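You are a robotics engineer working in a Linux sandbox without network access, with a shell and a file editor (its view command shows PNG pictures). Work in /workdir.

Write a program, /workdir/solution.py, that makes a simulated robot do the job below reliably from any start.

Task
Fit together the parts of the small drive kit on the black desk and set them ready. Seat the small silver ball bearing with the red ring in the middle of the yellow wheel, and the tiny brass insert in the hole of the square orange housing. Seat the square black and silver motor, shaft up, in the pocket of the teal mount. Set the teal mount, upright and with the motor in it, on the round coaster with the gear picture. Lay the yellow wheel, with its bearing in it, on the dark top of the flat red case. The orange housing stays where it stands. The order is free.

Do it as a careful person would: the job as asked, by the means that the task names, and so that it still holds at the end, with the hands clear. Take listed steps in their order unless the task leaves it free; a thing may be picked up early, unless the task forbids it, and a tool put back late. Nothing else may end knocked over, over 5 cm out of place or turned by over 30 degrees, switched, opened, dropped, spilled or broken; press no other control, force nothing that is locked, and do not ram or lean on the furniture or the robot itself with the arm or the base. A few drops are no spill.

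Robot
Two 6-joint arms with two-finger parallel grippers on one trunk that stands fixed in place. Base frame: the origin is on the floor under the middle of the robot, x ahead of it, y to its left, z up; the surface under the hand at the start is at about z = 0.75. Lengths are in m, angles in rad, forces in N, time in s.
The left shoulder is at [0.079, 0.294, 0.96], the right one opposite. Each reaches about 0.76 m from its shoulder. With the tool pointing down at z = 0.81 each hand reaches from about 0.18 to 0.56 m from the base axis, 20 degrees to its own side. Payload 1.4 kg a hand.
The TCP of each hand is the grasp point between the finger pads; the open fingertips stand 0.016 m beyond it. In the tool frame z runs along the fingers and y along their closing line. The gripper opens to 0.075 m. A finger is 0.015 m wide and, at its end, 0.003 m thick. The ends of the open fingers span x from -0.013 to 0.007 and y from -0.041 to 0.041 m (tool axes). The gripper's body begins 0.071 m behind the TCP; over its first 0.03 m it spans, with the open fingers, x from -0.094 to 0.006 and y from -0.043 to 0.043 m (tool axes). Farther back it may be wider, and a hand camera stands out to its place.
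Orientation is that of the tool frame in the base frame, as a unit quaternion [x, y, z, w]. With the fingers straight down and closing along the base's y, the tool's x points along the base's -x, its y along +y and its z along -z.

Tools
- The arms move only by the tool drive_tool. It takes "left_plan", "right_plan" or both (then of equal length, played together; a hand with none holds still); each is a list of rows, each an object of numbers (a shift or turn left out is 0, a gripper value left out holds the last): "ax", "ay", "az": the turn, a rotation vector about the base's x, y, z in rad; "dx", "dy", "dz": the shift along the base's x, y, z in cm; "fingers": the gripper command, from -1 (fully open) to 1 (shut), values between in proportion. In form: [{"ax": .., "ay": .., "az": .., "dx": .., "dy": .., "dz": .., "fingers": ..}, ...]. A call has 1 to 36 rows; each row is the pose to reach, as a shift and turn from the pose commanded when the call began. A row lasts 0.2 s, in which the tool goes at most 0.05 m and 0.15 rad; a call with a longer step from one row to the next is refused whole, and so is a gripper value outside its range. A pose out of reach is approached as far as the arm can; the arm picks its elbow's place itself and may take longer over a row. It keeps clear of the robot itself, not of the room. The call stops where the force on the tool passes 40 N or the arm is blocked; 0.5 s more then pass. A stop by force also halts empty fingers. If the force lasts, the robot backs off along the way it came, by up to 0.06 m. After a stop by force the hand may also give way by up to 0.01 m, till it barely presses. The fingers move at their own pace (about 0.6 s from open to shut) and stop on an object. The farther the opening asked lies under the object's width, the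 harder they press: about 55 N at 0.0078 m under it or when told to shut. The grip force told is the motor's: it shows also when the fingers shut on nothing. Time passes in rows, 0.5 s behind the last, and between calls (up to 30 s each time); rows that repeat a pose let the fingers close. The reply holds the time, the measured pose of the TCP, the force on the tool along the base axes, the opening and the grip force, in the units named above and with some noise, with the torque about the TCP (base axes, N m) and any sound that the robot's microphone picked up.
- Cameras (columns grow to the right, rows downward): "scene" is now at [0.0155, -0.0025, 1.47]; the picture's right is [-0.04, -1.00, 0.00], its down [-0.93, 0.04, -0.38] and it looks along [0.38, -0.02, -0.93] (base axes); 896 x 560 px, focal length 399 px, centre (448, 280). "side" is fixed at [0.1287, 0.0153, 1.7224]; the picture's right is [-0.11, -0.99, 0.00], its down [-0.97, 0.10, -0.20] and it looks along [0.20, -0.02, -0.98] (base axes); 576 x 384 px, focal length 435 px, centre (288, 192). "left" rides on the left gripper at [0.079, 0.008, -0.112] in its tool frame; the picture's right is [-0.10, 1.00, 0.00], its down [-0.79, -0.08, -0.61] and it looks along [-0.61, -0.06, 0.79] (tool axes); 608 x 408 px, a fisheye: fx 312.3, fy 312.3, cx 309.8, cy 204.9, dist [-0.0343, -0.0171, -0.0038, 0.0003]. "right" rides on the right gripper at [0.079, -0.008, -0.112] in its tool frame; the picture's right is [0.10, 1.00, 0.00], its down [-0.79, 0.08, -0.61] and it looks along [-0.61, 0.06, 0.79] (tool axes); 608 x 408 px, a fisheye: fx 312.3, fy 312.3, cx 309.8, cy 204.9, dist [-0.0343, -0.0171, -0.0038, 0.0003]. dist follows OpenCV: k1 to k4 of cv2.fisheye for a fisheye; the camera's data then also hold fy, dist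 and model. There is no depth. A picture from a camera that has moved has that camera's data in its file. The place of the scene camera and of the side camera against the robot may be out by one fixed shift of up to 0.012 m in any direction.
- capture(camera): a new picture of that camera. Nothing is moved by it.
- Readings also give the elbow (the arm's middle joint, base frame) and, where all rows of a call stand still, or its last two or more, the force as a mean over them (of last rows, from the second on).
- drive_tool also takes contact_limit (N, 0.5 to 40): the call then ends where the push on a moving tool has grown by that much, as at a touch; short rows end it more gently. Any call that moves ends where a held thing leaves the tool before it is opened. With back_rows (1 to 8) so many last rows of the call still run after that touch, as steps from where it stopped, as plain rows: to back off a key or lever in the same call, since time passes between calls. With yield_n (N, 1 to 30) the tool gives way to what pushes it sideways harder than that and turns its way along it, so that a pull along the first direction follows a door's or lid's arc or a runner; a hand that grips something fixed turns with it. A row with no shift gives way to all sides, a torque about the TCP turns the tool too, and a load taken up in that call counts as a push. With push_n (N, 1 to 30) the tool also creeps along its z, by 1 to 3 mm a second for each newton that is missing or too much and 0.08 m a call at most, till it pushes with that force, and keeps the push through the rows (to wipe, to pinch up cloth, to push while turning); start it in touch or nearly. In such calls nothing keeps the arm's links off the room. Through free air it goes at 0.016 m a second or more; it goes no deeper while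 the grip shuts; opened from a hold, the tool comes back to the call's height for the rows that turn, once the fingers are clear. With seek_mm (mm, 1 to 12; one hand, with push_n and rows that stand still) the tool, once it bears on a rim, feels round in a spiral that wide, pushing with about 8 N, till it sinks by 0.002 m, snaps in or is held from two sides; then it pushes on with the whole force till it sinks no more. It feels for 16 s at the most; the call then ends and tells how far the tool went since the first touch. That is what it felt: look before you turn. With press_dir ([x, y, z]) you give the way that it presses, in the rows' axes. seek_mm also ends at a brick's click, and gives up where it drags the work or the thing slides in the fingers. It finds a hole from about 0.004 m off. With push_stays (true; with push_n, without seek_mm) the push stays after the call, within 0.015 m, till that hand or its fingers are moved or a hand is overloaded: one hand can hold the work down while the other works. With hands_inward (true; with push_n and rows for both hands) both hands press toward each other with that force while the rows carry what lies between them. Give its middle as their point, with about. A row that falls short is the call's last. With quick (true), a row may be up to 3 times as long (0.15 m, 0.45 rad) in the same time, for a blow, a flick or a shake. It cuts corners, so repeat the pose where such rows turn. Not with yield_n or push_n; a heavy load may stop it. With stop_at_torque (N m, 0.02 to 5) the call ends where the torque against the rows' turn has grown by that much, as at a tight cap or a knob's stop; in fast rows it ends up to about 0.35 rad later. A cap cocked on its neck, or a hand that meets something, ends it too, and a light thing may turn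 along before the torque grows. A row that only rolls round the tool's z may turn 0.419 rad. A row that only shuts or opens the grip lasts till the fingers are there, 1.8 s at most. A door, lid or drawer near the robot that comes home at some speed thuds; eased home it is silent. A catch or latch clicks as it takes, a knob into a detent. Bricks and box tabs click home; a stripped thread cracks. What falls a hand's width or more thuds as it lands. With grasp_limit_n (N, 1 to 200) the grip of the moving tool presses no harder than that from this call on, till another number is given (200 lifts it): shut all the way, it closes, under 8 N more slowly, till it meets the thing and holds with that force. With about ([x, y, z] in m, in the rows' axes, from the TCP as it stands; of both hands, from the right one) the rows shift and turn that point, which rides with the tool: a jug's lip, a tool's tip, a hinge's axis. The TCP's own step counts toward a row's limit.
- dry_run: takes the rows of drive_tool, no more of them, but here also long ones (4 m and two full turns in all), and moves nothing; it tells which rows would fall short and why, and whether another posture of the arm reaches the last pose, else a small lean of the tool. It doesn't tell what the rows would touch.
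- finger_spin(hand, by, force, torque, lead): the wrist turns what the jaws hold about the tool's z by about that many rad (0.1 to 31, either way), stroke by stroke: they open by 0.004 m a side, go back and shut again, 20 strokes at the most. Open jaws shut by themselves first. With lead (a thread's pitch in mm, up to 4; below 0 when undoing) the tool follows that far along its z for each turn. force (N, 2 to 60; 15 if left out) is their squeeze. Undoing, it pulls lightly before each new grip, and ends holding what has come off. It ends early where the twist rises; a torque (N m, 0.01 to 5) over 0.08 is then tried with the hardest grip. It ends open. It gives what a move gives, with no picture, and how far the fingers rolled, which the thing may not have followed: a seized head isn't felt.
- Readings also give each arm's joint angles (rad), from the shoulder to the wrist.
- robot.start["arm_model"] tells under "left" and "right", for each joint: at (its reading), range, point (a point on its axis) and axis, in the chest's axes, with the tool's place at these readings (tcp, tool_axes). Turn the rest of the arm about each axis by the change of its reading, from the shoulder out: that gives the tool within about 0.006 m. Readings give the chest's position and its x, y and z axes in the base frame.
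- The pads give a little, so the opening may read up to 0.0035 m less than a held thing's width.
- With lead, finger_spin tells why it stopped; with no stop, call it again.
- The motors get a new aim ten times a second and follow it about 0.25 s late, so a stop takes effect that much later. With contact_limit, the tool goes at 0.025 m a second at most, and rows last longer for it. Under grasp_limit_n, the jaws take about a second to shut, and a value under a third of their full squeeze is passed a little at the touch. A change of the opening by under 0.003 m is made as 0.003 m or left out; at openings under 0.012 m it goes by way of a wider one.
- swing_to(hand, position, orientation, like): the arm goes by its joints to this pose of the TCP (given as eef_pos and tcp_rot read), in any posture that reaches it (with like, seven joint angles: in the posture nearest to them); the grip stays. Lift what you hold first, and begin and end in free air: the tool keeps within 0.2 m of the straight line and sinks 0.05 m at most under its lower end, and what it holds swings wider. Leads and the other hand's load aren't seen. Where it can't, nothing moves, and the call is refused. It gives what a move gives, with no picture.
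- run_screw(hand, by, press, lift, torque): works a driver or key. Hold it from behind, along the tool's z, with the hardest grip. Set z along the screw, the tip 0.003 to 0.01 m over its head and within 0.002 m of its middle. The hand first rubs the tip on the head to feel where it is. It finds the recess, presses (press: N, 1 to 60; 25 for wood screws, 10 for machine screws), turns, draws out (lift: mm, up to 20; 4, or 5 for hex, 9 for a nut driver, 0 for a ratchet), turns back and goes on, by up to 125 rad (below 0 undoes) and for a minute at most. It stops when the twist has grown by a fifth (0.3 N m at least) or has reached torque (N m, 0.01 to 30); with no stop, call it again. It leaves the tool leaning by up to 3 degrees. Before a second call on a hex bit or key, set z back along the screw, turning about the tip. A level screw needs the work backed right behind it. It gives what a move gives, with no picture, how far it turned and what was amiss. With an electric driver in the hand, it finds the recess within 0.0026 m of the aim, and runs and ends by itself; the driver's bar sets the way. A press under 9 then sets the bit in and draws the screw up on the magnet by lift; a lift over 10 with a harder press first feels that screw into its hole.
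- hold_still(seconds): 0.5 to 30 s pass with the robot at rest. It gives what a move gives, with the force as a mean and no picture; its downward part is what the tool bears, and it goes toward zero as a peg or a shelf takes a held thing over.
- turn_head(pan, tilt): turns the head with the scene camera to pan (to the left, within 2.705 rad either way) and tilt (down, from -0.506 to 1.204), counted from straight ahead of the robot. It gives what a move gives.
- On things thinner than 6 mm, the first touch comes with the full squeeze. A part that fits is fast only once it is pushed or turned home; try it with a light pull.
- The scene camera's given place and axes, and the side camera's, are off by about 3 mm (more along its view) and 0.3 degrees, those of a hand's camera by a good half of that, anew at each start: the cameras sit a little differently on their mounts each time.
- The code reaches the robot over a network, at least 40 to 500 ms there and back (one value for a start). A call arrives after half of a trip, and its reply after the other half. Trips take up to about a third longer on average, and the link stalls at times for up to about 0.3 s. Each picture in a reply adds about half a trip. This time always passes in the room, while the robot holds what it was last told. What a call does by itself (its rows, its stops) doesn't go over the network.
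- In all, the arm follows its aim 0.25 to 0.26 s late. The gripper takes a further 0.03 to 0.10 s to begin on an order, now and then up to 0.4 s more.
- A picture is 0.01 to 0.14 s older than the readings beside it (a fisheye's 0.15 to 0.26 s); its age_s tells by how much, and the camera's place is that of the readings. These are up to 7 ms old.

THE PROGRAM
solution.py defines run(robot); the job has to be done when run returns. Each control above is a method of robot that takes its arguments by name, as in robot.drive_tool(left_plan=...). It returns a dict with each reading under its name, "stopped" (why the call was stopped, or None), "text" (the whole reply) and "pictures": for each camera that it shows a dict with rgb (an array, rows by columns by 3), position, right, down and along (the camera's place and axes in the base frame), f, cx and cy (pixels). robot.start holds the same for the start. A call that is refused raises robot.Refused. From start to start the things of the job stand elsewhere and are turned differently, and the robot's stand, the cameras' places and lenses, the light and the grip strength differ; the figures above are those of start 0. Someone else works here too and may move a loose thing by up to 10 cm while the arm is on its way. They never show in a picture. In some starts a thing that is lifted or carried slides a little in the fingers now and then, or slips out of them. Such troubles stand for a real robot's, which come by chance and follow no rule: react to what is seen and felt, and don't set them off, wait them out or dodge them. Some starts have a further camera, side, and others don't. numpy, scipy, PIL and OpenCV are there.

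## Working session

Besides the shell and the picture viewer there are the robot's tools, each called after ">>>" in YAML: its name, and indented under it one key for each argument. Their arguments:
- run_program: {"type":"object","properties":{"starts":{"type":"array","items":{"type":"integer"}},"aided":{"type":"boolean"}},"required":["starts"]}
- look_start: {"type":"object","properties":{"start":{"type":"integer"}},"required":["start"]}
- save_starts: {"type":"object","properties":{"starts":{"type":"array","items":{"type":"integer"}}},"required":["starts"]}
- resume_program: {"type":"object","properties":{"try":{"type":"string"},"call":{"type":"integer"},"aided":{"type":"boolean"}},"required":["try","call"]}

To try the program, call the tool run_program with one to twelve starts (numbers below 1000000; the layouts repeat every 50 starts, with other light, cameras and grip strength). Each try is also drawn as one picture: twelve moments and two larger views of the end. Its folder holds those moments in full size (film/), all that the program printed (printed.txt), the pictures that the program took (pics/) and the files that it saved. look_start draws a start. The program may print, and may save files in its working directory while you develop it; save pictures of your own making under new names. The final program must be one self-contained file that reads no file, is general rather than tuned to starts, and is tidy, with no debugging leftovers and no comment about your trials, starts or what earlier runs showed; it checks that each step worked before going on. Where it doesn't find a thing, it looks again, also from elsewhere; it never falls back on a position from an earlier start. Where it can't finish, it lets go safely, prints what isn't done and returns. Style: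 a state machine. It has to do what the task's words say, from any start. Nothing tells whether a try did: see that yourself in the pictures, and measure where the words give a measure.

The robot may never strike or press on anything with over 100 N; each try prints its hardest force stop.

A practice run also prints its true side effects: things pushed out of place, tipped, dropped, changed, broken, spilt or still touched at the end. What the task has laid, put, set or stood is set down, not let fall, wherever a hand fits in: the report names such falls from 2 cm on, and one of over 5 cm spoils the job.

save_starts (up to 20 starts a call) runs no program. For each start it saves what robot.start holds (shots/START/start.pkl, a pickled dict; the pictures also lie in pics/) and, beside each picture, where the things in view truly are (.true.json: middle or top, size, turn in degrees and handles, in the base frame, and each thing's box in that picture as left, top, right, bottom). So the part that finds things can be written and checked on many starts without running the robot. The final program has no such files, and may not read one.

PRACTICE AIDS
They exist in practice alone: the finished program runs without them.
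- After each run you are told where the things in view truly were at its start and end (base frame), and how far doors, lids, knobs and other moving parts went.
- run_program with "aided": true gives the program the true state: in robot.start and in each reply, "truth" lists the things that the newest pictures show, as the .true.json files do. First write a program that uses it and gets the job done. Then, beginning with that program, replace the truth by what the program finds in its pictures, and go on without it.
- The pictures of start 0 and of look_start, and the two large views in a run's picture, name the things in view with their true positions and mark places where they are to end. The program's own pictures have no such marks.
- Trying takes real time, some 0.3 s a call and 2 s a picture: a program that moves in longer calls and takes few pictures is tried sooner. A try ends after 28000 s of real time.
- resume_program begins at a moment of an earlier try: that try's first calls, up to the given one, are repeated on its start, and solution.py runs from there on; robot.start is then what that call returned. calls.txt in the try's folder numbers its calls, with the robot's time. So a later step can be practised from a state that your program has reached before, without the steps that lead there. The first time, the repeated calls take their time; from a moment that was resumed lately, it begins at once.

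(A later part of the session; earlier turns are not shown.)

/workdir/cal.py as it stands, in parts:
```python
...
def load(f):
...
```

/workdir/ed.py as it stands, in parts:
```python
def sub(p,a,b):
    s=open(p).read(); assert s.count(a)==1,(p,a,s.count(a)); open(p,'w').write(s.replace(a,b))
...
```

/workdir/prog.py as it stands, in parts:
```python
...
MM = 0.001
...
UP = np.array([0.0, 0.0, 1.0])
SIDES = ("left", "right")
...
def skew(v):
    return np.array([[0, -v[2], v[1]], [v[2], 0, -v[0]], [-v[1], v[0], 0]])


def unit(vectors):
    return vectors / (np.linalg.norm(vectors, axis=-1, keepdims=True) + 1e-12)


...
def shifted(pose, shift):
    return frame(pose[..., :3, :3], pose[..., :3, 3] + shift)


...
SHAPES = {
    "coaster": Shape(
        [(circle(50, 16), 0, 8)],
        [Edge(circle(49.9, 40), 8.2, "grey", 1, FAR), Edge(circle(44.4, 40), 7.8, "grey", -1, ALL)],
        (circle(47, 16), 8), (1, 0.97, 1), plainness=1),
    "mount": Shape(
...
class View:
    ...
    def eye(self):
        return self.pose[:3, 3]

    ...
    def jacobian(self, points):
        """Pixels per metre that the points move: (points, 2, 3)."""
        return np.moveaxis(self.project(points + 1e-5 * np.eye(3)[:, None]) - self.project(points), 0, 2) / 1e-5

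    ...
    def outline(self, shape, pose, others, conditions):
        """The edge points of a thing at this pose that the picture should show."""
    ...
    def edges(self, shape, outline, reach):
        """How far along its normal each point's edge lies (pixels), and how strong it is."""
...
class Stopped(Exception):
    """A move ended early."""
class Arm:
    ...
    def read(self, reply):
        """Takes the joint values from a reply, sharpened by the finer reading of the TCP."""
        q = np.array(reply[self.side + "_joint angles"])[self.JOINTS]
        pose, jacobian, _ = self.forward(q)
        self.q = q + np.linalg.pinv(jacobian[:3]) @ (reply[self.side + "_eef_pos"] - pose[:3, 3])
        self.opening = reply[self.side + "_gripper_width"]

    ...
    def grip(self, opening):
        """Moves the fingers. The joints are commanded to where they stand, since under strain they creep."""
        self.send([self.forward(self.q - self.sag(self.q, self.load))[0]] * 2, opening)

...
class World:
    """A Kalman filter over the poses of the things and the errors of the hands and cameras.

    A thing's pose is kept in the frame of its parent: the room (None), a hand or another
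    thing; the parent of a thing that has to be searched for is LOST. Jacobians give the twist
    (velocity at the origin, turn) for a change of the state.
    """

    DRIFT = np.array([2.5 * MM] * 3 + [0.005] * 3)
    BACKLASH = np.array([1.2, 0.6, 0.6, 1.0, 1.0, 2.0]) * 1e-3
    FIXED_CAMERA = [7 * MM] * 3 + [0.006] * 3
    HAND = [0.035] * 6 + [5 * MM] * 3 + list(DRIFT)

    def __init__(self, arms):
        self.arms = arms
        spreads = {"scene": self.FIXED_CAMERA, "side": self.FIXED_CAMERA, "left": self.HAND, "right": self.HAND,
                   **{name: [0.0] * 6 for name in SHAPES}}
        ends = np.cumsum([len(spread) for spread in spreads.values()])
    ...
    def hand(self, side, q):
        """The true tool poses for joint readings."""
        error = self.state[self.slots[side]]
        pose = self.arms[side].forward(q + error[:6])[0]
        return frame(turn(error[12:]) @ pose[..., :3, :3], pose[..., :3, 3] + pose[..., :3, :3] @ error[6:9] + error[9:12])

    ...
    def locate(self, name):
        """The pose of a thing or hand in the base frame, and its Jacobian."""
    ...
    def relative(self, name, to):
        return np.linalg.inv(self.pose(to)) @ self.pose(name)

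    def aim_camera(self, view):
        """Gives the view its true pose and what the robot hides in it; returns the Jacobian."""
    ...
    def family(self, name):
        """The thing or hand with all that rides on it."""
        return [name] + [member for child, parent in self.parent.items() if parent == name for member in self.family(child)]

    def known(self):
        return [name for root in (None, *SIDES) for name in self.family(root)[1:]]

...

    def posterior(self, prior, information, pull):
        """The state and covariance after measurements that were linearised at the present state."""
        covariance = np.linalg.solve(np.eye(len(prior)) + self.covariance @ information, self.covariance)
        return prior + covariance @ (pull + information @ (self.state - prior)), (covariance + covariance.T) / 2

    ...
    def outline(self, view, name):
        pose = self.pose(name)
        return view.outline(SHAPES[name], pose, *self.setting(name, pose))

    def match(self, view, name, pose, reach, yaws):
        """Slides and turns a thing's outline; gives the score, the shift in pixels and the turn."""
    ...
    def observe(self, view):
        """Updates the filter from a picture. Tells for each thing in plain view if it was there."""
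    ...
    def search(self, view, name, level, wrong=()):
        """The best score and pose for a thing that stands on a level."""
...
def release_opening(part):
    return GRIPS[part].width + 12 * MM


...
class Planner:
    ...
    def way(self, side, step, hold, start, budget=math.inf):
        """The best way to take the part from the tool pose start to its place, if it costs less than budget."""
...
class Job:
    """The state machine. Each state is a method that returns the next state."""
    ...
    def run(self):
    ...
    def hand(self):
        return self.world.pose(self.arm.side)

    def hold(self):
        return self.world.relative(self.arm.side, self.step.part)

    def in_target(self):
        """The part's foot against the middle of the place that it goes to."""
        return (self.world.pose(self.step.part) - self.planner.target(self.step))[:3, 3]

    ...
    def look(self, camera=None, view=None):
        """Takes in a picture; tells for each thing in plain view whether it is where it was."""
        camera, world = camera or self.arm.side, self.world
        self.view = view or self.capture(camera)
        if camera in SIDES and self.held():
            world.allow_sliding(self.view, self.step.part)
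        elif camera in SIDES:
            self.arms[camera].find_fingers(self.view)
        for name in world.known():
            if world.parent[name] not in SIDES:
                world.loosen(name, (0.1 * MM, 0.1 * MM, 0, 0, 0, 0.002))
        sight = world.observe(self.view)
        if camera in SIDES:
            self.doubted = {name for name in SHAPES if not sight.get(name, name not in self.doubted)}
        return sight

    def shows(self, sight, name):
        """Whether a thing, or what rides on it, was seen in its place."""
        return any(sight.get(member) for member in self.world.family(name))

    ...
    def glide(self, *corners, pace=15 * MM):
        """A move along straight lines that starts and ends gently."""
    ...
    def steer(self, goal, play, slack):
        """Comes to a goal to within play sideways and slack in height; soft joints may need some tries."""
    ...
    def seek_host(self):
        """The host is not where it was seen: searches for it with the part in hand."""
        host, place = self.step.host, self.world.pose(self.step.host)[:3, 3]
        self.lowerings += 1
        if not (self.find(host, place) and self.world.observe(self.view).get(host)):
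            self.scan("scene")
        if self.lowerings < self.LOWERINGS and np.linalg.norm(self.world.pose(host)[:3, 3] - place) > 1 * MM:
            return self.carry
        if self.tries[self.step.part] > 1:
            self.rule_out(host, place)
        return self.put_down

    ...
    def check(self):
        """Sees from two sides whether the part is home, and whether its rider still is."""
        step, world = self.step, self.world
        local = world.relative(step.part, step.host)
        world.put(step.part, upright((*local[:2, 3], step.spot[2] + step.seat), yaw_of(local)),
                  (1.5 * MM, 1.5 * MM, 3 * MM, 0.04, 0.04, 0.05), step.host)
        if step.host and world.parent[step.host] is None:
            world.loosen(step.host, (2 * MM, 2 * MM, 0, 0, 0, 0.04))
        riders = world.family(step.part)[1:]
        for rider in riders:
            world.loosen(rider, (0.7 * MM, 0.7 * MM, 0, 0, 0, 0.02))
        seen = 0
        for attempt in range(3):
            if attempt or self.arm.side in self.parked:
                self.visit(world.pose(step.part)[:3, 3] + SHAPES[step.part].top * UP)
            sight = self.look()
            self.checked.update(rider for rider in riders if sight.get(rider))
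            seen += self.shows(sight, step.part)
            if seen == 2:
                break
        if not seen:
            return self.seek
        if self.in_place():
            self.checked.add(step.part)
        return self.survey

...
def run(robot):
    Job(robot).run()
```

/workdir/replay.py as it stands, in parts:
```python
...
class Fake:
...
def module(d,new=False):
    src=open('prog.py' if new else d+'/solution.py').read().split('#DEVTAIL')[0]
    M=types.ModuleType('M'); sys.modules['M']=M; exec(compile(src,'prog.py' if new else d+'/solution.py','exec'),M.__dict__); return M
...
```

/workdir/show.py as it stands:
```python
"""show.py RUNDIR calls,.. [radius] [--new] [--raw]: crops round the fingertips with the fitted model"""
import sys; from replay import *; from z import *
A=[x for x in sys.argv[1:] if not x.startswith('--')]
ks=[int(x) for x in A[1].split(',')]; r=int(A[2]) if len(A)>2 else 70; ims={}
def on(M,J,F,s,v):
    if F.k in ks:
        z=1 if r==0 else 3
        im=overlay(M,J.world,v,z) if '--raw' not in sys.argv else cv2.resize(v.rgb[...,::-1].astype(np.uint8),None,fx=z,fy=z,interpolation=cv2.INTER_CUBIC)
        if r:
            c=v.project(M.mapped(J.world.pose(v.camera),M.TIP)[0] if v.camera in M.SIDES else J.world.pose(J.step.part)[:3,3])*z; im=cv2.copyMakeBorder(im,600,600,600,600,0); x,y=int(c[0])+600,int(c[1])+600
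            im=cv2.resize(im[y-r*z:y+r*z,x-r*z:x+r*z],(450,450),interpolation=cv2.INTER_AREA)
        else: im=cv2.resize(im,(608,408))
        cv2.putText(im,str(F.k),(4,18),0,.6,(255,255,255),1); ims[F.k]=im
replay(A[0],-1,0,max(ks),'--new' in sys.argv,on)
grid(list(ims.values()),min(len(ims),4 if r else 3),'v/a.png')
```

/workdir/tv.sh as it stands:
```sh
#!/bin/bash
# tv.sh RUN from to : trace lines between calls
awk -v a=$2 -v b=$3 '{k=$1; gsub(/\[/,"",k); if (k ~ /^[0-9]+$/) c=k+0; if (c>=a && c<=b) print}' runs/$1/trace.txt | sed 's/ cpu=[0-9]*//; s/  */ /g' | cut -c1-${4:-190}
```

```bash
cd /workdir && cat replay.py devtail.py; cat instr.py
```

```text
"""replay.py RUNDIR [verbosity] [from call] [to call]: replays a logged run through the run's own solution.py (or --new: prog.py)"""
import sys,pickle,cv2,numpy as np,types,time
from instr import _instrument,_TN as TN
np.set_printoptions(precision=1,suppress=True,linewidth=220)
class End(BaseException): pass
class Fake:
    class Refused(Exception): pass
    def __init__(s,d):
        s.log=pickle.load(open(d+'/log.pkl','rb')); s.k=0; s.truth={}; s.start=s.un(s.log[0][2]); s.last=s.start; s.stop=10**9; s.hook=None
    def un(s,o):
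        o=dict(o)
        if o.get('pictures'): o['pictures']={c:dict(p,rgb=cv2.imdecode(p['rgb'],1)) for c,p in o['pictures'].items()}
        for t in o.get('truth',[]): s.truth[t['name']]=t
        return o
    def __getattr__(s,n):
        def f(**kw):
            s.k+=1
            if s.k>=len(s.log) or s.k>s.stop: raise End()
            m,_,o=s.log[s.k]
            if m!=n: print('DIVERGED',s.k,m,n); raise End()
            if 'refused' in o: print('REFUSED',o['refused']); raise s.Refused(o['refused'])
            if n!='capture': s.last=o
            return s.un(o)
        return f
def module(d,new=False):
    src=open('prog.py' if new else d+'/solution.py').read().split('#DEVTAIL')[0]
    M=types.ModuleType('M'); sys.modules['M']=M; exec(compile(src,'prog.py' if new else d+'/solution.py','exec'),M.__dict__); return M
def overlay(M,W,v,z=2):
    im=cv2.resize(v.rgb[...,::-1].astype(np.uint8),None,fx=z,fy=z,interpolation=cv2.INTER_CUBIC)
    for n in W.known():
        o=W.outline(v,n)
        if len(o.index)<2: continue
        off,st=v.edges(M.SHAPES[n],o,2)
        for u,a,b in zip(o.pixels,off,st): cv2.circle(im,tuple(np.rint(((u+.5)*z-.5)*8).astype(int)),9,(0,255,0) if b>0 and abs(a)<.8 else (255,0,255),-1,cv2.LINE_AA,3)
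    return im
def replay(d,verb=1,a=0,b=10**9,new=False,onlook=None):
    M=module(d,new); F=Fake(d); F.stop=b; J=M.Job(F)
    def say(l,*x):
        if verb>=l and F.k>=a: print(*x)
    _instrument(M.__dict__,J,F,say,onlook)
    try: J.run()
    except End: pass
    return M,J,F
if __name__=='__main__':
    A=[x for x in sys.argv[1:] if x!='--new']
    replay(A[0],*map(int,A[1:]),new='--new' in sys.argv)
import pickle as _pk, traceback as _tb
class _Rec:
    def __init__(s, robot):
        s._r = robot; s.start = s.last = robot.start; s.Refused = robot.Refused; s.truth = {}; s.k = 0; s._log = [('start', {}, s._strip(robot.start))]
    def _strip(s, o):
        o = dict(o)
        for t in o.get('truth', []): s.truth[t['name']] = t
        if o.get('pictures'): o['pictures'] = {c: dict(p, rgb=cv2.imencode('.png', p['rgb'])[1]) for c, p in o['pictures'].items()}
        return o
    def __getattr__(s, n):
        def f(**kw):
            s.k += 1
            try: o = getattr(s._r, n)(**kw)
            except s._r.Refused as e:
                s._log.append((n, kw, {'refused': str(e)})); raise
            if n != 'capture': s.last = o
            s._log.append((n, kw, s._strip(o))); return o
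        return f
def run(robot):
    r = _Rec(robot); out = open('trace.txt', 'w')
    try:
        J = Job(r); _instrument(globals(), J, r, lambda l, t: print(t, file=out, flush=True)); J.run()
    except Exception: _tb.print_exc()
    finally: _pk.dump(r._log, open('log.pkl', 'wb'))
_TN={'wheel':'idler wheel','housing':'sensor housing','mount':'motor mount','coaster':'coaster','case':'memory card case','bearing':'ball bearing','insert':'threaded insert','motor':'stepper motor'}
def _instrument(G,J,F,say,onlook=None):
    """G: module globals; F has k, last, truth"""
    import numpy as np, types, time
    M=types.SimpleNamespace(**G); W=J.world
    fm=lambda v:'['+' '.join(f'{x:.1f}' for x in np.ravel(v))+']'
    names=list(M.Job.__dict__); states=names[names.index('begin'):names.index('report')+1]
    for n in states:
        def wrap(n,f):
            def g():
                x=f' {J.plan.side} tilt {np.degrees(J.plan.tilt):.0f} head {np.degrees(J.plan.heading):.0f} cost {J.plan.cost:.2f} -> {J.step.host}' if n=='approach' else ''
                say(0,f'[{F.k} t={F.last["clock"]:.0f} cpu={time.process_time():.0f}] {n} {J.step.part if J.step else ""}{x}')
                return f()
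            g.__name__=n
            return g
        setattr(J,n,wrap(n,getattr(J,n)))
    observe=W.observe
    def ob(view,*x,**k):
        s=observe(view,*x,**k); t=f'   {F.k} {view.camera[:5]} '+' '.join((n[:3] if ok else '!'+n[:3].upper()) for n,ok in s.items())
        kn=W.known()
        if J.step and view.camera in M.SIDES and J.step.part in kn and J.step.host in kn:
            p,h=J.step.part,J.step.host; sd=view.camera; H=W.pose(sd); tip=M.mapped(H,M.TIP+J.arms[sd].finger_shift)[0]
            Rh=M.turn(M.yaw_of(H)*M.UP)
            if W.parent[p]==sd or W.parent[p]==h:
                L=W.relative(p,sd); P=W.pose(p); t+=f' | p-h {fm((P[:3,3]-W.pose(h)[:3,3])@Rh*1000)} lean {fm(np.degrees(P[:3,2]@Rh)[:2])}'
                if M.SHAPES[p].period: t+=f' yaw {np.degrees(M.wrapped(M.yaw_of(P)-M.yaw_of(W.pose(h)),np.pi/2)):.1f}'
                if W.parent[p]==sd: t+=f' in {fm((L[:3,3]-J.arms[sd].finger_shift)*1000)} w {J.arms[sd].opening*1000:.1f}'
                else: t+=f' tip-p {fm((tip-P[:3,3])@Rh*1000)}'
                if _TN[p] in F.truth and _TN[h] in F.truth:
                    T=F.truth[_TN[p]]; t+=f' TRUE {fm((np.array(T["centre"])-[*F.truth[_TN[h]]["centre"][:2],.75+T["size"][2]/2])@Rh*1000)}'
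            else: t+=f' | tip-p {fm((tip-W.pose(p)[:3,3])@Rh*1000)} fs {fm(J.arms[sd].finger_shift*1000)}'
        say(1,t)
        if onlook: onlook(M,J,F,s,view)
        return s
    W.observe=ob
    search=W.search
    def se(view,name,*x,**k):
        r=search(view,name,*x,**k)
        if r[1] is not None:
            T=F.truth.get(_TN[name]); say(1,f'     search {name} {r[0]:.2f} {fm(r[1][:3,3]*1000)}'+(f' true {fm(np.array(T["centre"])*1000)}' if T else ''))
        return r
    W.search=se
    for arm in J.arms.values():
        def wrap(arm,name,f):
            def g(*x,**k):
                tip=lambda q:M.mapped(arm.forward(np.array(q))[0],M.TIP)[0]*1000
                p0=tip(arm.q)
                try: f(*x,**k)
                except M.Stopped as e: say(0,f'      {F.k} {name} STOPPED {e}'); raise
                t=f'n{len(x[0])} err {fm(tip(arm.q)-tip(x[0][-1]))}' if name=='follow' else fm(np.array(x[0])*(1 if name=='press' else 1000))
                say(2,f'      {F.k} {name} {t} went {fm(tip(arm.q)-p0)} F{fm(F.last.get(arm.side+"_mean force",F.last[arm.side+"_wrist_force"]))} w {arm.opening*1000:.1f}')
            return g
        for name in ('follow','nudge','grip'):
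            setattr(arm,name,wrap(arm,name,getattr(arm,name)))
```

```bash
cd /workdir && export OMP_NUM_THREADS=1 OPENBLAS_NUM_THREADS=1 && cat > q5.py <<'E'
"""innovation of still things in hand pictures with a wide search, by state"""
import sys,pickle; from replay import *
d=sys.argv[1]; M=module(d); F=Fake(d); J=M.Job(F); W=J.world; rows=[]; st=['']
names=list(M.Job.__dict__)
for n in names[names.index('begin'):names.index('report')+1]:
    def wrap(n,f):
        def g(): st[0]=n; st.append(0); return f()
        return g
    setattr(J,n,wrap(n,getattr(J,n)))
ma=W.match_all; last=[None]
def m(view,cov):
    if view.camera in M.SIDES and last[0] is not view:
        last[0]=view; cam=W.aim_camera(view); out=[]
        for name in W.known():
            if name not in W.family(None) or name in('insert','bearing'): continue
            pose,jac=W.locate(name); mid=pose[:3,3]+pose[:3,2]*M.SHAPES[name].top
            R=view.jacobian(mid[None])[0]@np.c_[np.eye(3),-M.skew(mid)]@(jac-cam); S=R@cov@R.T
            sc,sh,_=W.match(view,name,pose,25,[0.0])
            if sc>0.6: out.append((name,sh,np.sqrt(np.diag(S))))
        rows.append((d,F.k,st[0],st[-1],J.step.part if J.step else '',out)); st[-1]+=1
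    return ma(view,cov)
W.match_all=m
try: J.run()
except End: pass
pickle.dump(rows,open('v/inn_'+d.split('/')[-1]+'.pkl','wb'))
E
time (ls -d runs/023_start* | xargs -P2 -n1 timeout 280 python q5.py) 2>&1 | tail -5
cat > q6.py <<'E'
import glob,pickle,numpy as np,collections
S=collections.defaultdict(list)
for f in glob.glob('v/inn_*.pkl'):
    for d,k,st,i,part,out in pickle.load(open(f,'rb')):
        if out:
            sh=np.median([o[1] for o in out],0); sp=np.median([o[2] for o in out],0); S[st,min(i,1),part if st in('check','align','lower','carry') else ''].append((np.abs(sh).max(),sp.max()))
for k in sorted(S): a=np.array(S[k]); print(k,len(a),'shift med/max',np.median(a[:,0]),a[:,0].max(),'spread',np.median(a[:,1]).round(1),'ratio max',(a[:,0]/np.hypot(a[:,1],.7)).max().round(1))
E
python q6.py
```

```text
The kit is fitted together and set ready.
The kit is fitted together and set ready.
The kit is fitted together and set ready.
The kit is fitted together and set ready.
The kit is fitted together and set ready.
('align', 0, 'bearing') 8 shift med/max 1.5 6.5 spread 2.6 ratio max 2.3
('align', 0, 'insert') 9 shift med/max 5.0 13.0 spread 3.5 ratio max 2.0
('align', 0, 'motor') 6 shift med/max 2.0 5.5 spread 2.3 ratio max 1.9
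('align', 0, 'mount') 8 shift med/max 3.5 11.0 spread 3.5 ratio max 2.7
('align', 0, 'wheel') 6 shift med/max 4.75 10.0 spread 4.3 ratio max 2.0
('align', 1, 'bearing') 12 shift med/max 1.0 2.0 spread 1.0 ratio max 1.6
('align', 1, 'insert') 21 shift med/max 1.0 3.0 spread 1.0 ratio max 2.7
('align', 1, 'motor') 11 shift med/max 1.0 3.0 spread 0.8 ratio max 2.6
('align', 1, 'mount') 15 shift med/max 1.0 9.0 spread 1.0 ratio max 6.5
('align', 1, 'wheel') 9 shift med/max 1.0 2.0 spread 1.5 ratio max 1.1
('approach', 0, '') 34 shift med/max 2.5 11.0 spread 2.7 ratio max 2.0
('approach', 1, '') 64 shift med/max 1.0 6.0 spread 1.5 ratio max 2.4
('begin', 0, '') 6 shift med/max 13.0 17.0 spread 22.9 ratio max 0.7
('begin', 1, '') 6 shift med/max 8.25 24.0 spread 22.8 ratio max 1.1
('carry', 0, 'bearing') 6 shift med/max 0.75 1.0 spread 1.3 ratio max 0.8
('carry', 0, 'insert') 6 shift med/max 1.0 3.0 spread 1.4 ratio max 2.1
('carry', 0, 'motor') 5 shift med/max 1.0 2.0 spread 1.0 ratio max 1.6
('carry', 0, 'mount') 8 shift med/max 1.0 9.0 spread 1.0 ratio max 5.2
('carry', 0, 'wheel') 6 shift med/max 0.75 2.0 spread 1.0 ratio max 1.8
('check', 0, 'bearing') 6 shift med/max 1.0 5.0 spread 1.2 ratio max 1.3
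('check', 0, 'insert') 6 shift med/max 1.0 2.0 spread 1.2 ratio max 1.1
('check', 0, 'motor') 6 shift med/max 1.0 1.0 spread 2.3 ratio max 0.9
('check', 0, 'mount') 7 shift med/max 1.0 6.0 spread 4.8 ratio max 1.1
('check', 0, 'wheel') 6 shift med/max 2.25 4.0 spread 4.8 ratio max 0.8
('check', 1, 'bearing') 6 shift med/max 2.0 2.5 spread 2.2 ratio max 0.9
('check', 1, 'insert') 6 shift med/max 2.0 4.0 spread 2.3 ratio max 1.5
('check', 1, 'motor') 6 shift med/max 1.0 4.5 spread 2.4 ratio max 1.6
('check', 1, 'mount') 7 shift med/max 4.0 9.0 spread 2.5 ratio max 2.5
('check', 1, 'wheel') 6 shift med/max 2.0 6.0 spread 2.6 ratio max 1.9
('close_in', 0, '') 33 shift med/max 1.0 6.0 spread 1.5 ratio max 4.6
('close_in', 1, '') 4 shift med/max 1.5 4.0 spread 1.0 ratio max 3.4
('grasp', 0, '') 29 shift med/max 1.0 4.5 spread 0.9 ratio max 4.4
('lower', 0, 'bearing') 8 shift med/max 1.0 2.0 spread 1.1 ratio max 1.5
('lower', 0, 'insert') 9 shift med/max 1.0 2.0 spread 1.1 ratio max 1.9
('lower', 0, 'motor') 6 shift med/max 0.0 1.5 spread 1.0 ratio max 1.2
('seek', 0, '') 3 shift med/max 0.5 3.0 spread 1.4 ratio max 1.6
real	1m0.524s
user	1m50.660s
sys	0m1.820s
```

```bash
cd /workdir && export OMP_NUM_THREADS=1 OPENBLAS_NUM_THREADS=1 && ./tv.sh 018_start18 186 202 200; timeout 500 python show.py runs/018_start18 191,196,199 110
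```

```text
 186 follow n3 err [1.5 0.8 3.7] went [1.9 -0.8 -7.5] F[-0.7 0.6 -1.3] w 55.2
 187 right coa hou ins cas whe mou mot | p-h [1.7 0.0 17.6] lean [-0.3 -0.2] yaw 29.8 in [9.5 -0.0 25.0] w 55.2 TRUE [1.4 0.4 17.5]
 188 follow n3 err [-0.2 -0.2 0.1] went [-1.6 -1.0 -4.7] F[0.5 0.1 -1.1] w 55.2
 189 right coa hou ins cas mou mot | p-h [-0.4 -0.0 12.8] lean [-0.1 -0.2] yaw 29.8 in [9.5 -0.0 25.0] w 55.2 TRUE [0.0 0.0 12.5]
[189 t=284] lower mount
 190 follow n4 err [2.1 1.1 2.8] went [2.4 1.4 -2.1] F[1.7 0.9 -1.9] w 55.2
[190 t=287] release mount
 191 nudge [-0.0 -0.0 -5.2] went [0.1 0.2 -2.3] F[-3.6 -1.8 -1.2] w 55.2
 192 nudge [-0.0 -0.0 -2.9] went [0.5 -0.4 -0.7] F[-6.2 -2.8 -1.6] w 55.2
 193 nudge [-0.0 -0.0 -2.5] went [0.7 0.1 -0.7] F[-7.2 -4.2 -0.2] w 55.2
 194 grip [68.0] went [5.2 3.1 1.5] F[-0.4 -0.3 -0.2] w 68.0
 195 follow n5 err [-1.1 -1.1 -6.1] went [-1.2 -1.2 14.0] F[-0.3 -0.8 -1.9] w 68.0
[195 t=294] check mount
 196 right coa mou mot hou ins cas whe | p-h [7.8 -2.7 3.4] lean [0.5 -0.4] yaw 31.1 tip-p [4.6 0.5 30.1] TRUE [3.4 -2.0 7.5]
 197 follow n6 err [-0.5 -0.6 -3.4] went [-0.8 -0.8 55.1] F[-0.4 -0.2 -2.8] w 68.0
 198 follow n21 err [-0.9 -0.2 0.0] went [-34.3 -61.7 4.0] F[3.6 1.6 -0.9] w 75.2
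 199 right coa mou mot | p-h [1.8 6.3 4.6] lean [0.1 1.1] yaw 29.8 tip-p [41.3 -48.5 89.6] TRUE [1.5 3.7 7.5]
[199 t=302] survey mount
 200 follow n26 err [0.7 1.8 4.5] went [-242.4 -334.9 121.6] F[3.5 0.2 -0.2] w 75.2
 201 scene coa mou mot hou !INS cas whe !BEA
[201 t=309] choose mount
[201 t=309] report mount
```

View /workdir/v/a.png

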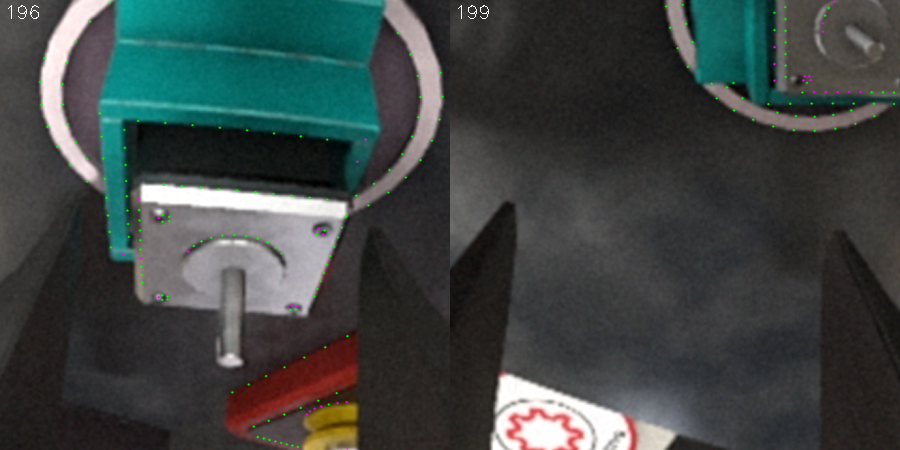

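```bash
cd /workdir && export OMP_NUM_THREADS=1 OPENBLAS_NUM_THREADS=1 && cat > q7.py <<'E'
import sys,copy; from replay import *
d=sys.argv[1]; K=int(sys.argv[2]); M=module(d); F=Fake(d); J=M.Job(F); W=J.world
ob=W.observe
def o(view):
    if F.k==K:
        s0,c0=W.state.copy(),W.covariance.copy(); ll=dict(W.last_look); ma=W.match_all
        print('motor in mount',W.relative('motor','mount')[:3,3]*1000, np.sqrt(np.diag(c0)[W.slots['motor']])*1000)
        print('prior',W.relative('mount','coaster')[:3,3]*1000,'hand',W.pose(view.camera)[:3,3]*1000)
        for ex in ([],['motor'],['mount'],['coaster'],['housing','insert','case','wheel','bearing']):
            W.state,W.covariance,W.last_look=s0.copy(),c0.copy(),dict(ll)
            W.match_all=lambda v,c:{k:x for k,x in ma(v,c).items() if k not in ex}
            s=ob(view); print(ex,W.relative('mount','coaster')[:3,3]*1000,'hand',W.pose(view.camera)[:3,3]*1000)
            if not ex:
                for n in ('mount','motor','coaster'):
                    ol=W.outline(view,n); off,st=view.edges(M.SHAPES[n],ol,2); g=M.SHAPES[n].group[ol.index]
                    print('   ',n,[(int(k),int((g==k).sum()),round(float(np.median(off[g==k])),2),round(float(np.median(st[g==k])),1)) for k in np.unique(g)])
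        raise End()
    return ob(view)
W.observe=o
try: J.run()
except End: pass
E
timeout 200 python q7.py runs/018_start18 196; timeout 200 python q7.py runs/018_start24 167
```

```text
motor in mount [-0.7  1.2  5.3] [ 0.7  0.7  0.1  2.4  2.5 20.4]
prior [9.1 4.2 8. ] hand [526.2 -26.7 799.1]
[] [8.1 1.8 3.4] hand [526.5 -27.2 798.9]
    mount [(0, 11, 0.03, 25.9), (3, 16, 0.51, 21.8)]
    motor [(1, 30, -0.19, 55.9), (4, 11, 0.16, 19.6), (5, 20, 0.1, 22.4)]
    coaster [(0, 16, -0.29, 59.4), (1, 26, 0.17, 53.5)]
['motor'] [7.3 2.5 6.2] hand [526.5 -27.2 798.9]
['mount'] [8.3 4.3 3. ] hand [526.5 -27.2 799. ]
['coaster'] [7.3 2.6 6.8] hand [526.5 -27.1 798.9]
['housing', 'insert', 'case', 'wheel', 'bearing'] [8.2 1.8 3.4] hand [526.2 -26.8 799. ]
motor in mount [-0.7 -0.2  5.2] [ 0.8  0.7  0.1  2.2  2.5 20.4]
prior [8.3 4.1 8. ] hand [581.2 -45.5 807.1]
[] [5.9 3.2 3.9] hand [581.2 -44.8 807.6]
    mount [(0, 12, 0.11, 26.0), (3, 12, 0.5, 22.8)]
    motor [(1, 30, -0.1, 53.6), (4, 12, 0.09, 23.5), (5, 20, 0.42, 27.2)]
    coaster [(0, 15, -0.39, 45.4), (1, 25, 0.33, 54.9)]
['motor'] [1.9 1.7 8. ] hand [581.3 -44.8 807.5]
['mount'] [6.3 5.2 3.7] hand [581.2 -44.9 807.7]
['coaster'] [7.3 4.5 4. ] hand [581.2 -44.9 807.8]
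['housing', 'insert', 'case', 'wheel', 'bearing'] [6.3 5.2 3.7] hand [581.2 -45.4 807.6]
```

```bash
cd /workdir && cat > q8.py <<'E'
import glob,re,sys,numpy as np,collections
R=collections.defaultdict(list)
for d in sorted(glob.glob('runs/'+sys.argv[1]+'_start*/trace.txt')):
    st=None;last=None
    for l in open(d):
        m=re.match(r'\[\d+ t=\d+.*?\] (\w+) ?(\w*)',l)
        if m:
            if st=='check' and last is not None: R[part].append(last)
            st,part=m[1],m[2]; last=None
        m=re.search(r'p-h \[(.*?)\] lean \[(.*?)\].*TRUE \[(.*?)\]',l)
        if m and st=='check':
            a,n,b=(np.array(x.split(),float) for x in m.groups()); last=(np.hypot(*a[:2]),a[2],np.hypot(*n),np.hypot(*b[:2]),b[2])
for p,a in R.items():
    a=np.array(a); print(p,len(a),'est lat max %.1f z %.1f..%.1f lean max %.1f | true lat max %.1f z %.1f..%.1f'%(a[:,0].max(),a[:,1].min(),a[:,1].max(),a[:,2].max(),a[:,3].max(),a[:,4].min(),a[:,4].max()),np.sort(a[:,1]).round(1)[[0,1,2,-3,-2,-1]])
E
python q8.py '0[12][893]'
```

```text
insert 25 est lat max 1.8 z 19.1..20.4 lean max 2.7 | true lat max 2.3 z 19.5..19.5 [19.1 19.3 19.3 20.2 20.3 20.4]
bearing 26 est lat max 1.5 z 12.6..13.4 lean max 1.3 | true lat max 1.4 z 12.5..12.5 [12.6 12.6 12.8 13.2 13.3 13.4]
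motor 27 est lat max 2.5 z 4.6..5.6 lean max 1.0 | true lat max 2.2 z 5.0..5.0 [4.6 4.9 5.  5.6 5.6 5.6]
wheel 26 est lat max 6.1 z 19.5..20.6 lean max 2.4 | true lat max 5.1 z 20.0..20.0 [19.5 19.7 19.8 20.3 20.4 20.6]
mount 26 est lat max 6.6 z 4.6..8.7 lean max 1.2 | true lat max 4.1 z 7.5..7.5 [4.6 6.1 6.7 8.2 8.5 8.7]
```

```bash
cd /workdir && cat > q9.py <<'E'
import glob,re,sys,numpy as np,collections
for d in sorted(glob.glob('runs/'+sys.argv[1]+'_start*/trace.txt')):
    if d[5:8] in('020','021','022') or d<'runs/014': continue
    last=None; out=[]
    for l in open(d):
        m=re.match(r'\[\d+ t=\d+.*?\] (\w+) ?(\w*)',l)
        if m:
            st,part=m[1],m[2]
            if st=='grasp': last=None
        if 'STOPPED' in l: out.append(f'{part}:{st}:STOP '+l.split('STOPPED')[1].strip()[:30])
        m=re.search(r'^ +(\d+) .*p-h \[(.*?)\] lean.* in \[(.*?)\].*TRUE \[(.*?)\]',l)
        if m:
            a,n,b=(np.array(x.split(),float) for x in m.groups()[1:])
            if last is not None and st in('align','carry') and np.linalg.norm(n-last)>1.2: out.append(f'{part}@{m[1]} {(n-last).round(1)}')
            last=n
    if out: print(d[5:-10],'; '.join(out))
E
python q9.py '0[12]?'
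```

```text
015_start2 motor:carry:STOP stopped in row 19 (right hand)
015_start5 bearing@125 [ 1.   0.1 -1.5]; bearing@176 [-0.7 -0.1  1.2]; bearing@184 [ 0.7  0.1 -1.2]; mount:carry:STOP stopped in row 12 (right hand); mount:carry:STOP stopped in row 8 (right hand):
016_start11 mount@172 [-2.2  0.3 -0.9]
017_start12 mount@166 [ 0.7 -0.2  3.3]
017_start13 insert@31 [ 0.7  0.1 -1.1]; bearing@75 [ 0.7  0.  -1.1]
017_start14 mount:carry:STOP stopped in row 4 (right hand):; mount@186 [-1.1  0.   3.4]
017_start16 mount:carry:STOP stopped in row 8 (right hand):
017_start20 mount@317 [ 0.7 -0.1 -1.5]
018_start18 wheel@157 [-1.3  0.   1.3]
018_start21 mount@179 [0.8 0.  5.9]
019_start28 insert@34 [ 0.9  0.1 -1.4]
019_start32 mount:carry:STOP stopped in row 10 (right hand); mount@209 [1.9 0.  5.3]
019_start36 insert@46 [ 0.8  0.1 -1.4]
023_start39 mount@177 [-1.3  0.   1.7]; mount@220 [-1.3  0.   1.1]
023_start68 mount@177 [1.8 0.  0.5]
023_start87 insert@53 [ 1.9  0.1 -3.1]
```

```bash
cd /workdir && for r in 015_start5 017_start14 017_start16 019_start32; do echo == $r; grep -n -B3 -A9 STOPPED runs/$r/trace.txt | cut -c1-230 | grep -v ' grip \| follow n' | cut -d- -f2- ; done | head -80
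```

```text
== 015_start5
   352 right mou !MOT | p-h [-236.9 39.5 9.3] lean [1.2 -0.2] yaw 9.0 in [11.8 0.2 24.1] w 55.2 TRUE [-237.0 37.7 8.5]
   353 scene coa cas whe !BEA
468:      355 follow STOPPED stopped in row 12 (right hand): the held thing left the tool; the commanded pose is now the measured one
[355 t=528 cpu=33] recover mount
[356 t=529 cpu=33] stray mount
   359 right coa hou ins cas whe !BEA
     search mount 0.06 [430.2 32.5 750.0] true [413.0 25.0 762.0]
[359 t=533 cpu=34] survey mount
-
   381 right coa hou !INS mou !MOT | p-h [-176.9 84.0 6.5] lean [0.9 -0.2] yaw 13.4 in [12.1 0.1 23.2] w 55.2 TRUE [-175.3 82.2 6.5]
   382 scene coa cas whe !BEA
512:      384 follow STOPPED stopped in row 8 (right hand): the held thing left the tool; the commanded pose is now the measured one
[384 t=574 cpu=38] recover mount
[385 t=576 cpu=38] stray mount
   388 right coa hou ins cas whe !BEA
     search mount 0.14 [437.7 27.6 750.0] true [433.0 25.0 762.0]
[388 t=579 cpu=38] survey mount
== 017_start14
[152 t=202 cpu=18] carry mount
   153 right coa mou mot | p-h [-132.3 -6.5 7.5] lean [2.9 0.3] yaw 22.8 in [11.3 -0.1 25.1] w 55.2 TRUE [-130.5 -5.8 7.5]
   154 scene coa hou ins cas whe !BEA
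207:      155 follow STOPPED stopped in row 4 (right hand): the held thing left the tool; the commanded pose is now the measured one
[155 t=204 cpu=18] recover mount
[155 t=204 cpu=18] seek mount
   159 right coa hou
     search mount 0.02 [439.3 -84.3 750.0] true [425.0 -77.0 762.0]
   161 right coa hou cas whe
== 017_start16
   157 right coa hou ins mou mot | p-h [-111.9 100.9 9.8] lean [0.9 -0.3] yaw -39.0 in [9.0 0.1 24.9] w 54.9 TRUE [-112.1 99.5 9.5]
   158 scene hou ins cas whe !BEA
212:      160 follow STOPPED stopped in row 8 (right hand): the held thing left the tool; the commanded pose is now the measured one
[160 t=273 cpu=19] recover mount
[160 t=273 cpu=19] seek mount
   164 right coa hou ins cas whe
     search mount 0.03 [437.1 -79.7 750.0] true [378.0 -39.0 762.0]
     search mount 0.03 [538.3 40.0 758.0] true [378.0 -39.0 762.0]
== 019_start32
   172 right coa hou cas !MOT | p-h [-184.7 -24.3 9.5] lean [1.0 1.0] yaw -5.3 in [9.2 -0.3 24.3] w 55.1 TRUE [-184.6 -23.5 9.5]
   173 scene hou ins cas whe !BEA
234:      175 follow STOPPED stopped in row 10 (right hand): the held thing left the tool; the commanded pose is now the measured one
[175 t=308 cpu=17] recover mount
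[175 t=308 cpu=17] seek mount
   179 right coa cas
     search mount 0.04 [390.9 123.0 750.0] true [403.0 -25.0 762.0]
   181 right coa hou ins cas whe
```

```bash
cd /workdir && grep STOPPED runs/015_start2/trace.txt | cut -c1-250; cat x6.py | head -40; cat ed.py; cat build.py
```

```text
      122 follow STOPPED stopped in row 19 (right hand): the held thing left the tool; the commanded pose is now the measured one
def _exp(J):
    W,Pl=J.world,J.planner
    J.begin(); J.choose(); J.plan=J.plan._replace(tilt=math.radians(36))
    g=GRIPS['insert']; J.approach(); arm=J.arm; R=J.robot
    tr=lambda:np.array(R.truth['threaded insert']['centre'])*1000
    for tips,force in ((3,6),(3,8),(3.6,8),(4.3,8),(4.3,6),(4.3,8),(5,8),(5,8),(5.7,8),(5.7,8),(6.4,8),(6.4,8),(7.1,8),(7.1,8)):
        GRIPS['insert']=g._replace(tips=tips*MM)
        J.close_in(); p0=tr(); t0=R.last['clock']
        arm.grip(0,force); w1=arm.opening; f1=R.last[arm.side+'_grasp_force']; t1=R.last['clock']
        top=lambda:(mapped(W.relative('insert',arm.side),9*MM*UP)[0]-arm.finger_shift)[[0,2]]*1000
        a=top(); w2=0
        if w1>.006 and tips<5.5: arm.grip(0); w2=arm.opening
        b=top(); f2=R.last[arm.side+'_grasp_force']; arm.grip(approach_opening('insert'))
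        J.glide(shifted(J.hand(),.03*UP)); W.loosen('insert',(.003,.003,0,0,0,0)); s=J.look()
        print(f'tips {tips} F{force} w {w1*1000:.1f} f {f1} dt {t1-t0:.1f} top {a.round(1)} -> w {w2*1000:.1f} f {f2} top {b.round(1)} moved {(tr()-p0).round()} seen {s.get("insert")}')
        if not s.get('insert'):
            J.seek(); W.loosen('insert',(.001,.001,0,0,0,0))
            if 'insert' not in W.known() or W.pose('insert')[0,3]>.6: break
            J.approach()
        J.steer(J.over_part(.012),.002,.003); J.look()
    J.park()
Job.run=_exp
def sub(p,a,b):
    s=open(p).read(); assert s.count(a)==1,(p,a,s.count(a)); open(p,'w').write(s.replace(a,b))
def cut(p,a,b,new=''):
    s=open(p).read(); assert s.count(a)==1,(p,a,s.count(a)); i=s.index(a); j=s.index(b,i); open(p,'w').write(s[:i]+new+s[j:])
A,B,C,D,E,F,G=['/workdir/src/'+n+'.py' for n in 'a_geometry b_things c_view d_arm e_world f_plan g_job'.split()]
import glob,sys
s='\n\n\n'.join(open(f).read().strip() for f in sorted(glob.glob('src/[a-z]_*.py')))+'\n'
open('prog.py','w').write(s)
if 'final' not in sys.argv: s+='\n\n#DEVTAIL\n'+open('instr.py').read()+open('devtail.py').read()
open('solution.py' if len(sys.argv)>1 else '/dev/null','w').write(s)
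```

```bash
cd /workdir && grep -n -B12 -A22 STOPPED runs/015_start2/trace.txt | cut -c1-200 | cut -d- -f2-
```

```text
   112 right coa whe !BEA hou ins mot | tip-p [2.9 -0.6 45.5] fs [-1.8 1.8 2.4]
      113 follow n4 err [1.2 0.2 1.7] went [0.9 0.8 -19.5] F[0.9 0.2 1.6] w 61.4
      114 nudge [-0.0 -0.0 -1.7] went [-0.2 -0.2 -1.7] F[0.9 0.1 2.1] w 61.4
   115 right coa whe !BEA hou ins mot | tip-p [4.2 -1.6 24.0] fs [-1.8 1.8 2.4]
[115 t=154 cpu=10] grasp motor
      116 grip [0.0] went [-1.0 0.4 -0.3] F[1.1 -0.3 2.3] w 41.6
   117 right coa whe !BEA hou ins mot | p-h [-147.1 -126.9 -0.3] lean [-0.1 0.1] yaw -34.5 in [11.1 -0.5 37.8] w 41.6 TRUE [-147.4 -126.4 0.0]
      118 follow n5 err [-2.3 -0.7 -4.9] went [-2.3 -0.7 9.1] F[0.2 0.2 -4.5] w 41.6
[118 t=158 cpu=10] carry motor
   119 right coa whe !BEA ins mot | p-h [-149.4 -125.2 7.7] lean [0.6 -0.5] yaw -34.6 in [11.0 -0.5 37.8] w 41.6 TRUE [-149.3 -125.3 8.0]
   120 scene coa mou whe !BEA hou ins cas
      121 follow n5 err [-1.0 0.1 -2.8] went [-0.9 0.2 28.6] F[1.0 -0.1 -4.4] w 41.6
159:      122 follow STOPPED stopped in row 19 (right hand): the held thing left the tool; the commanded pose is now the measured one
[122 t=165 cpu=11] recover motor
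      123 grip [0.0] went [-0.0 -0.0 -0.1] F[0.7 0.6 0.0] w 0.0
[123 t=166 cpu=11] stray motor
      124 follow n4 err [-0.9 -1.0 -3.2] went [-0.8 -1.0 24.5] F[-0.4 -0.3 -2.2] w 0.0
      125 grip [75.0] went [0.0 0.6 0.9] F[4.8 2.8 -0.8] w 74.9
   126 right coa !MOU whe bea hou ins cas
     search motor 0.72 [479.2 -54.3 750.0] true [475.0 -53.0 780.0]
     search motor 0.31 [461.2 -57.3 775.0] true [475.0 -53.0 780.0]
     search motor 0.18 [574.4 -156.9 770.0] true [475.0 -53.0 780.0]
   126 right coa !MOU whe bea hou ins cas mot | tip-p [9.8 36.2 97.7] fs [-1.8 1.8 2.4]
[126 t=169 cpu=11] survey motor
      127 follow n15 err [-0.5 0.4 1.6] went [-227.1 -399.4 116.2] F[3.4 0.7 0.5] w 74.9
   128 scene coa !MOU whe !BEA hou ins cas mot
     search mount 0.77 [464.0 20.1 750.0] true [462.0 22.0 762.0]
   128 scene coa mou whe !BEA hou ins cas mot
[128 t=175 cpu=12] choose motor
[128 t=175 cpu=12] approach motor right tilt 15 head 98 cost 0.57 -> mount
      129 follow n14 err [2.3 1.3 1.1] went [227.3 367.6 -126.1] F[-3.7 -1.8 1.3] w 74.9
   130 right coa mou whe bea hou ins cas mot | tip-p [3.5 -3.1 88.8] fs [-1.8 1.8 2.4]
      131 grip [62.0] went [-1.2 -0.3 -0.0] F[-1.9 -1.4 0.8] w 61.8
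      132 follow n4 err [-0.9 -0.6 -0.2] went [-2.7 -0.9 -19.6] F[0.9 -1.4 1.4] w 61.8
   133 right coa mou hou ins cas mot | tip-p [2.9 -0.5 69.1] fs [-1.8 1.8 2.4]
```

```bash
cd /workdir && cat > /tmp/e1.py <<'E'
from ed import *
sub(E,'''    def posterior(self, prior''','''    def jolt(self, side):
        """Allows for a jump of a hand's error, as when a joint falls through its play."""
        slot = self.slots[side][9:]
        self.covariance[slot, slot] += np.square(self.JOLT)

    def posterior(self, prior''')
sub(E,'''    BACKLASH = np''','''    JOLT = [3 * MM] * 3 + [0.015] * 3
    BACKLASH = np''')
sub(G,'''        sight = world.observe(self.view)
        if camera in SIDES:
            self.doubted''','''        sight = world.observe(self.view)
        if camera in SIDES:
            if not self.shows(sight, None):
                world.jolt(camera)
                sight = world.observe(self.view)
            self.doubted''')
sub(G,'''        if self.lowerings < self.LOWERINGS and np.linalg.norm(self.world.pose(host)[:3, 3] - place) > 1 * MM:
            return self.carry''','''        moved = np.linalg.norm(self.world.pose(host)[:3, 3] - place) > 1 * MM
        if self.lowerings < (self.LOWERINGS if moved else 3):
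            return self.carry''')
sub(G,'''                  (1.5 * MM, 1.5 * MM, 3 * MM, 0.04, 0.04, 0.05), step.host)''','''                  (2 * MM, 2 * MM, min(3 * MM, step.mouth - step.seat), 0.04, 0.04, 0.05), step.host)''')
E
PYTHONPATH=. python /tmp/e1.py && cat > x8.py <<'E'
STEPS=tuple(s for s in STEPS if s.part in('motor','mount'))
_DROPS={'mount':[72,62,52,44]}
_carry=Job.carry
def carry(J):
    D=_DROPS.get(J.step.part)
    if not D or J.step.host is None: return _carry(J)
    J.look(); way=J.planner.way(J.arm.side,J.step,J.hold(),J.hand())
    if not way: return _carry(J)
    d=D.pop(0)*MM; J.yaw=way.yaw
    J.steer(way.corners[0],6*MM,4*MM)
    if not hasattr(J,'_dir'): J._dir=unit(J.in_target()*(1-UP))
    J.glide(shifted(way.corners[-1],J._dir*d)); J.look()
    print('drop',J.step.part,(J.in_target()*1000).round(1))
    J.arm.load=0; J.arm.grip(release_opening(J.step.part)); J.look()
    raise Stopped('the held thing left the tool')
Job.carry=carry
E
cat > exp.sh <<'E'
python build.py; (cat prog.py $1; echo; echo "#DEVTAIL"; cat instr.py devtail.py) > solution.py
E
sh exp.sh x8.py; python -c "import ast;ast.parse(open('/workdir/solution.py').read())"
```

```text
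(no output)
```

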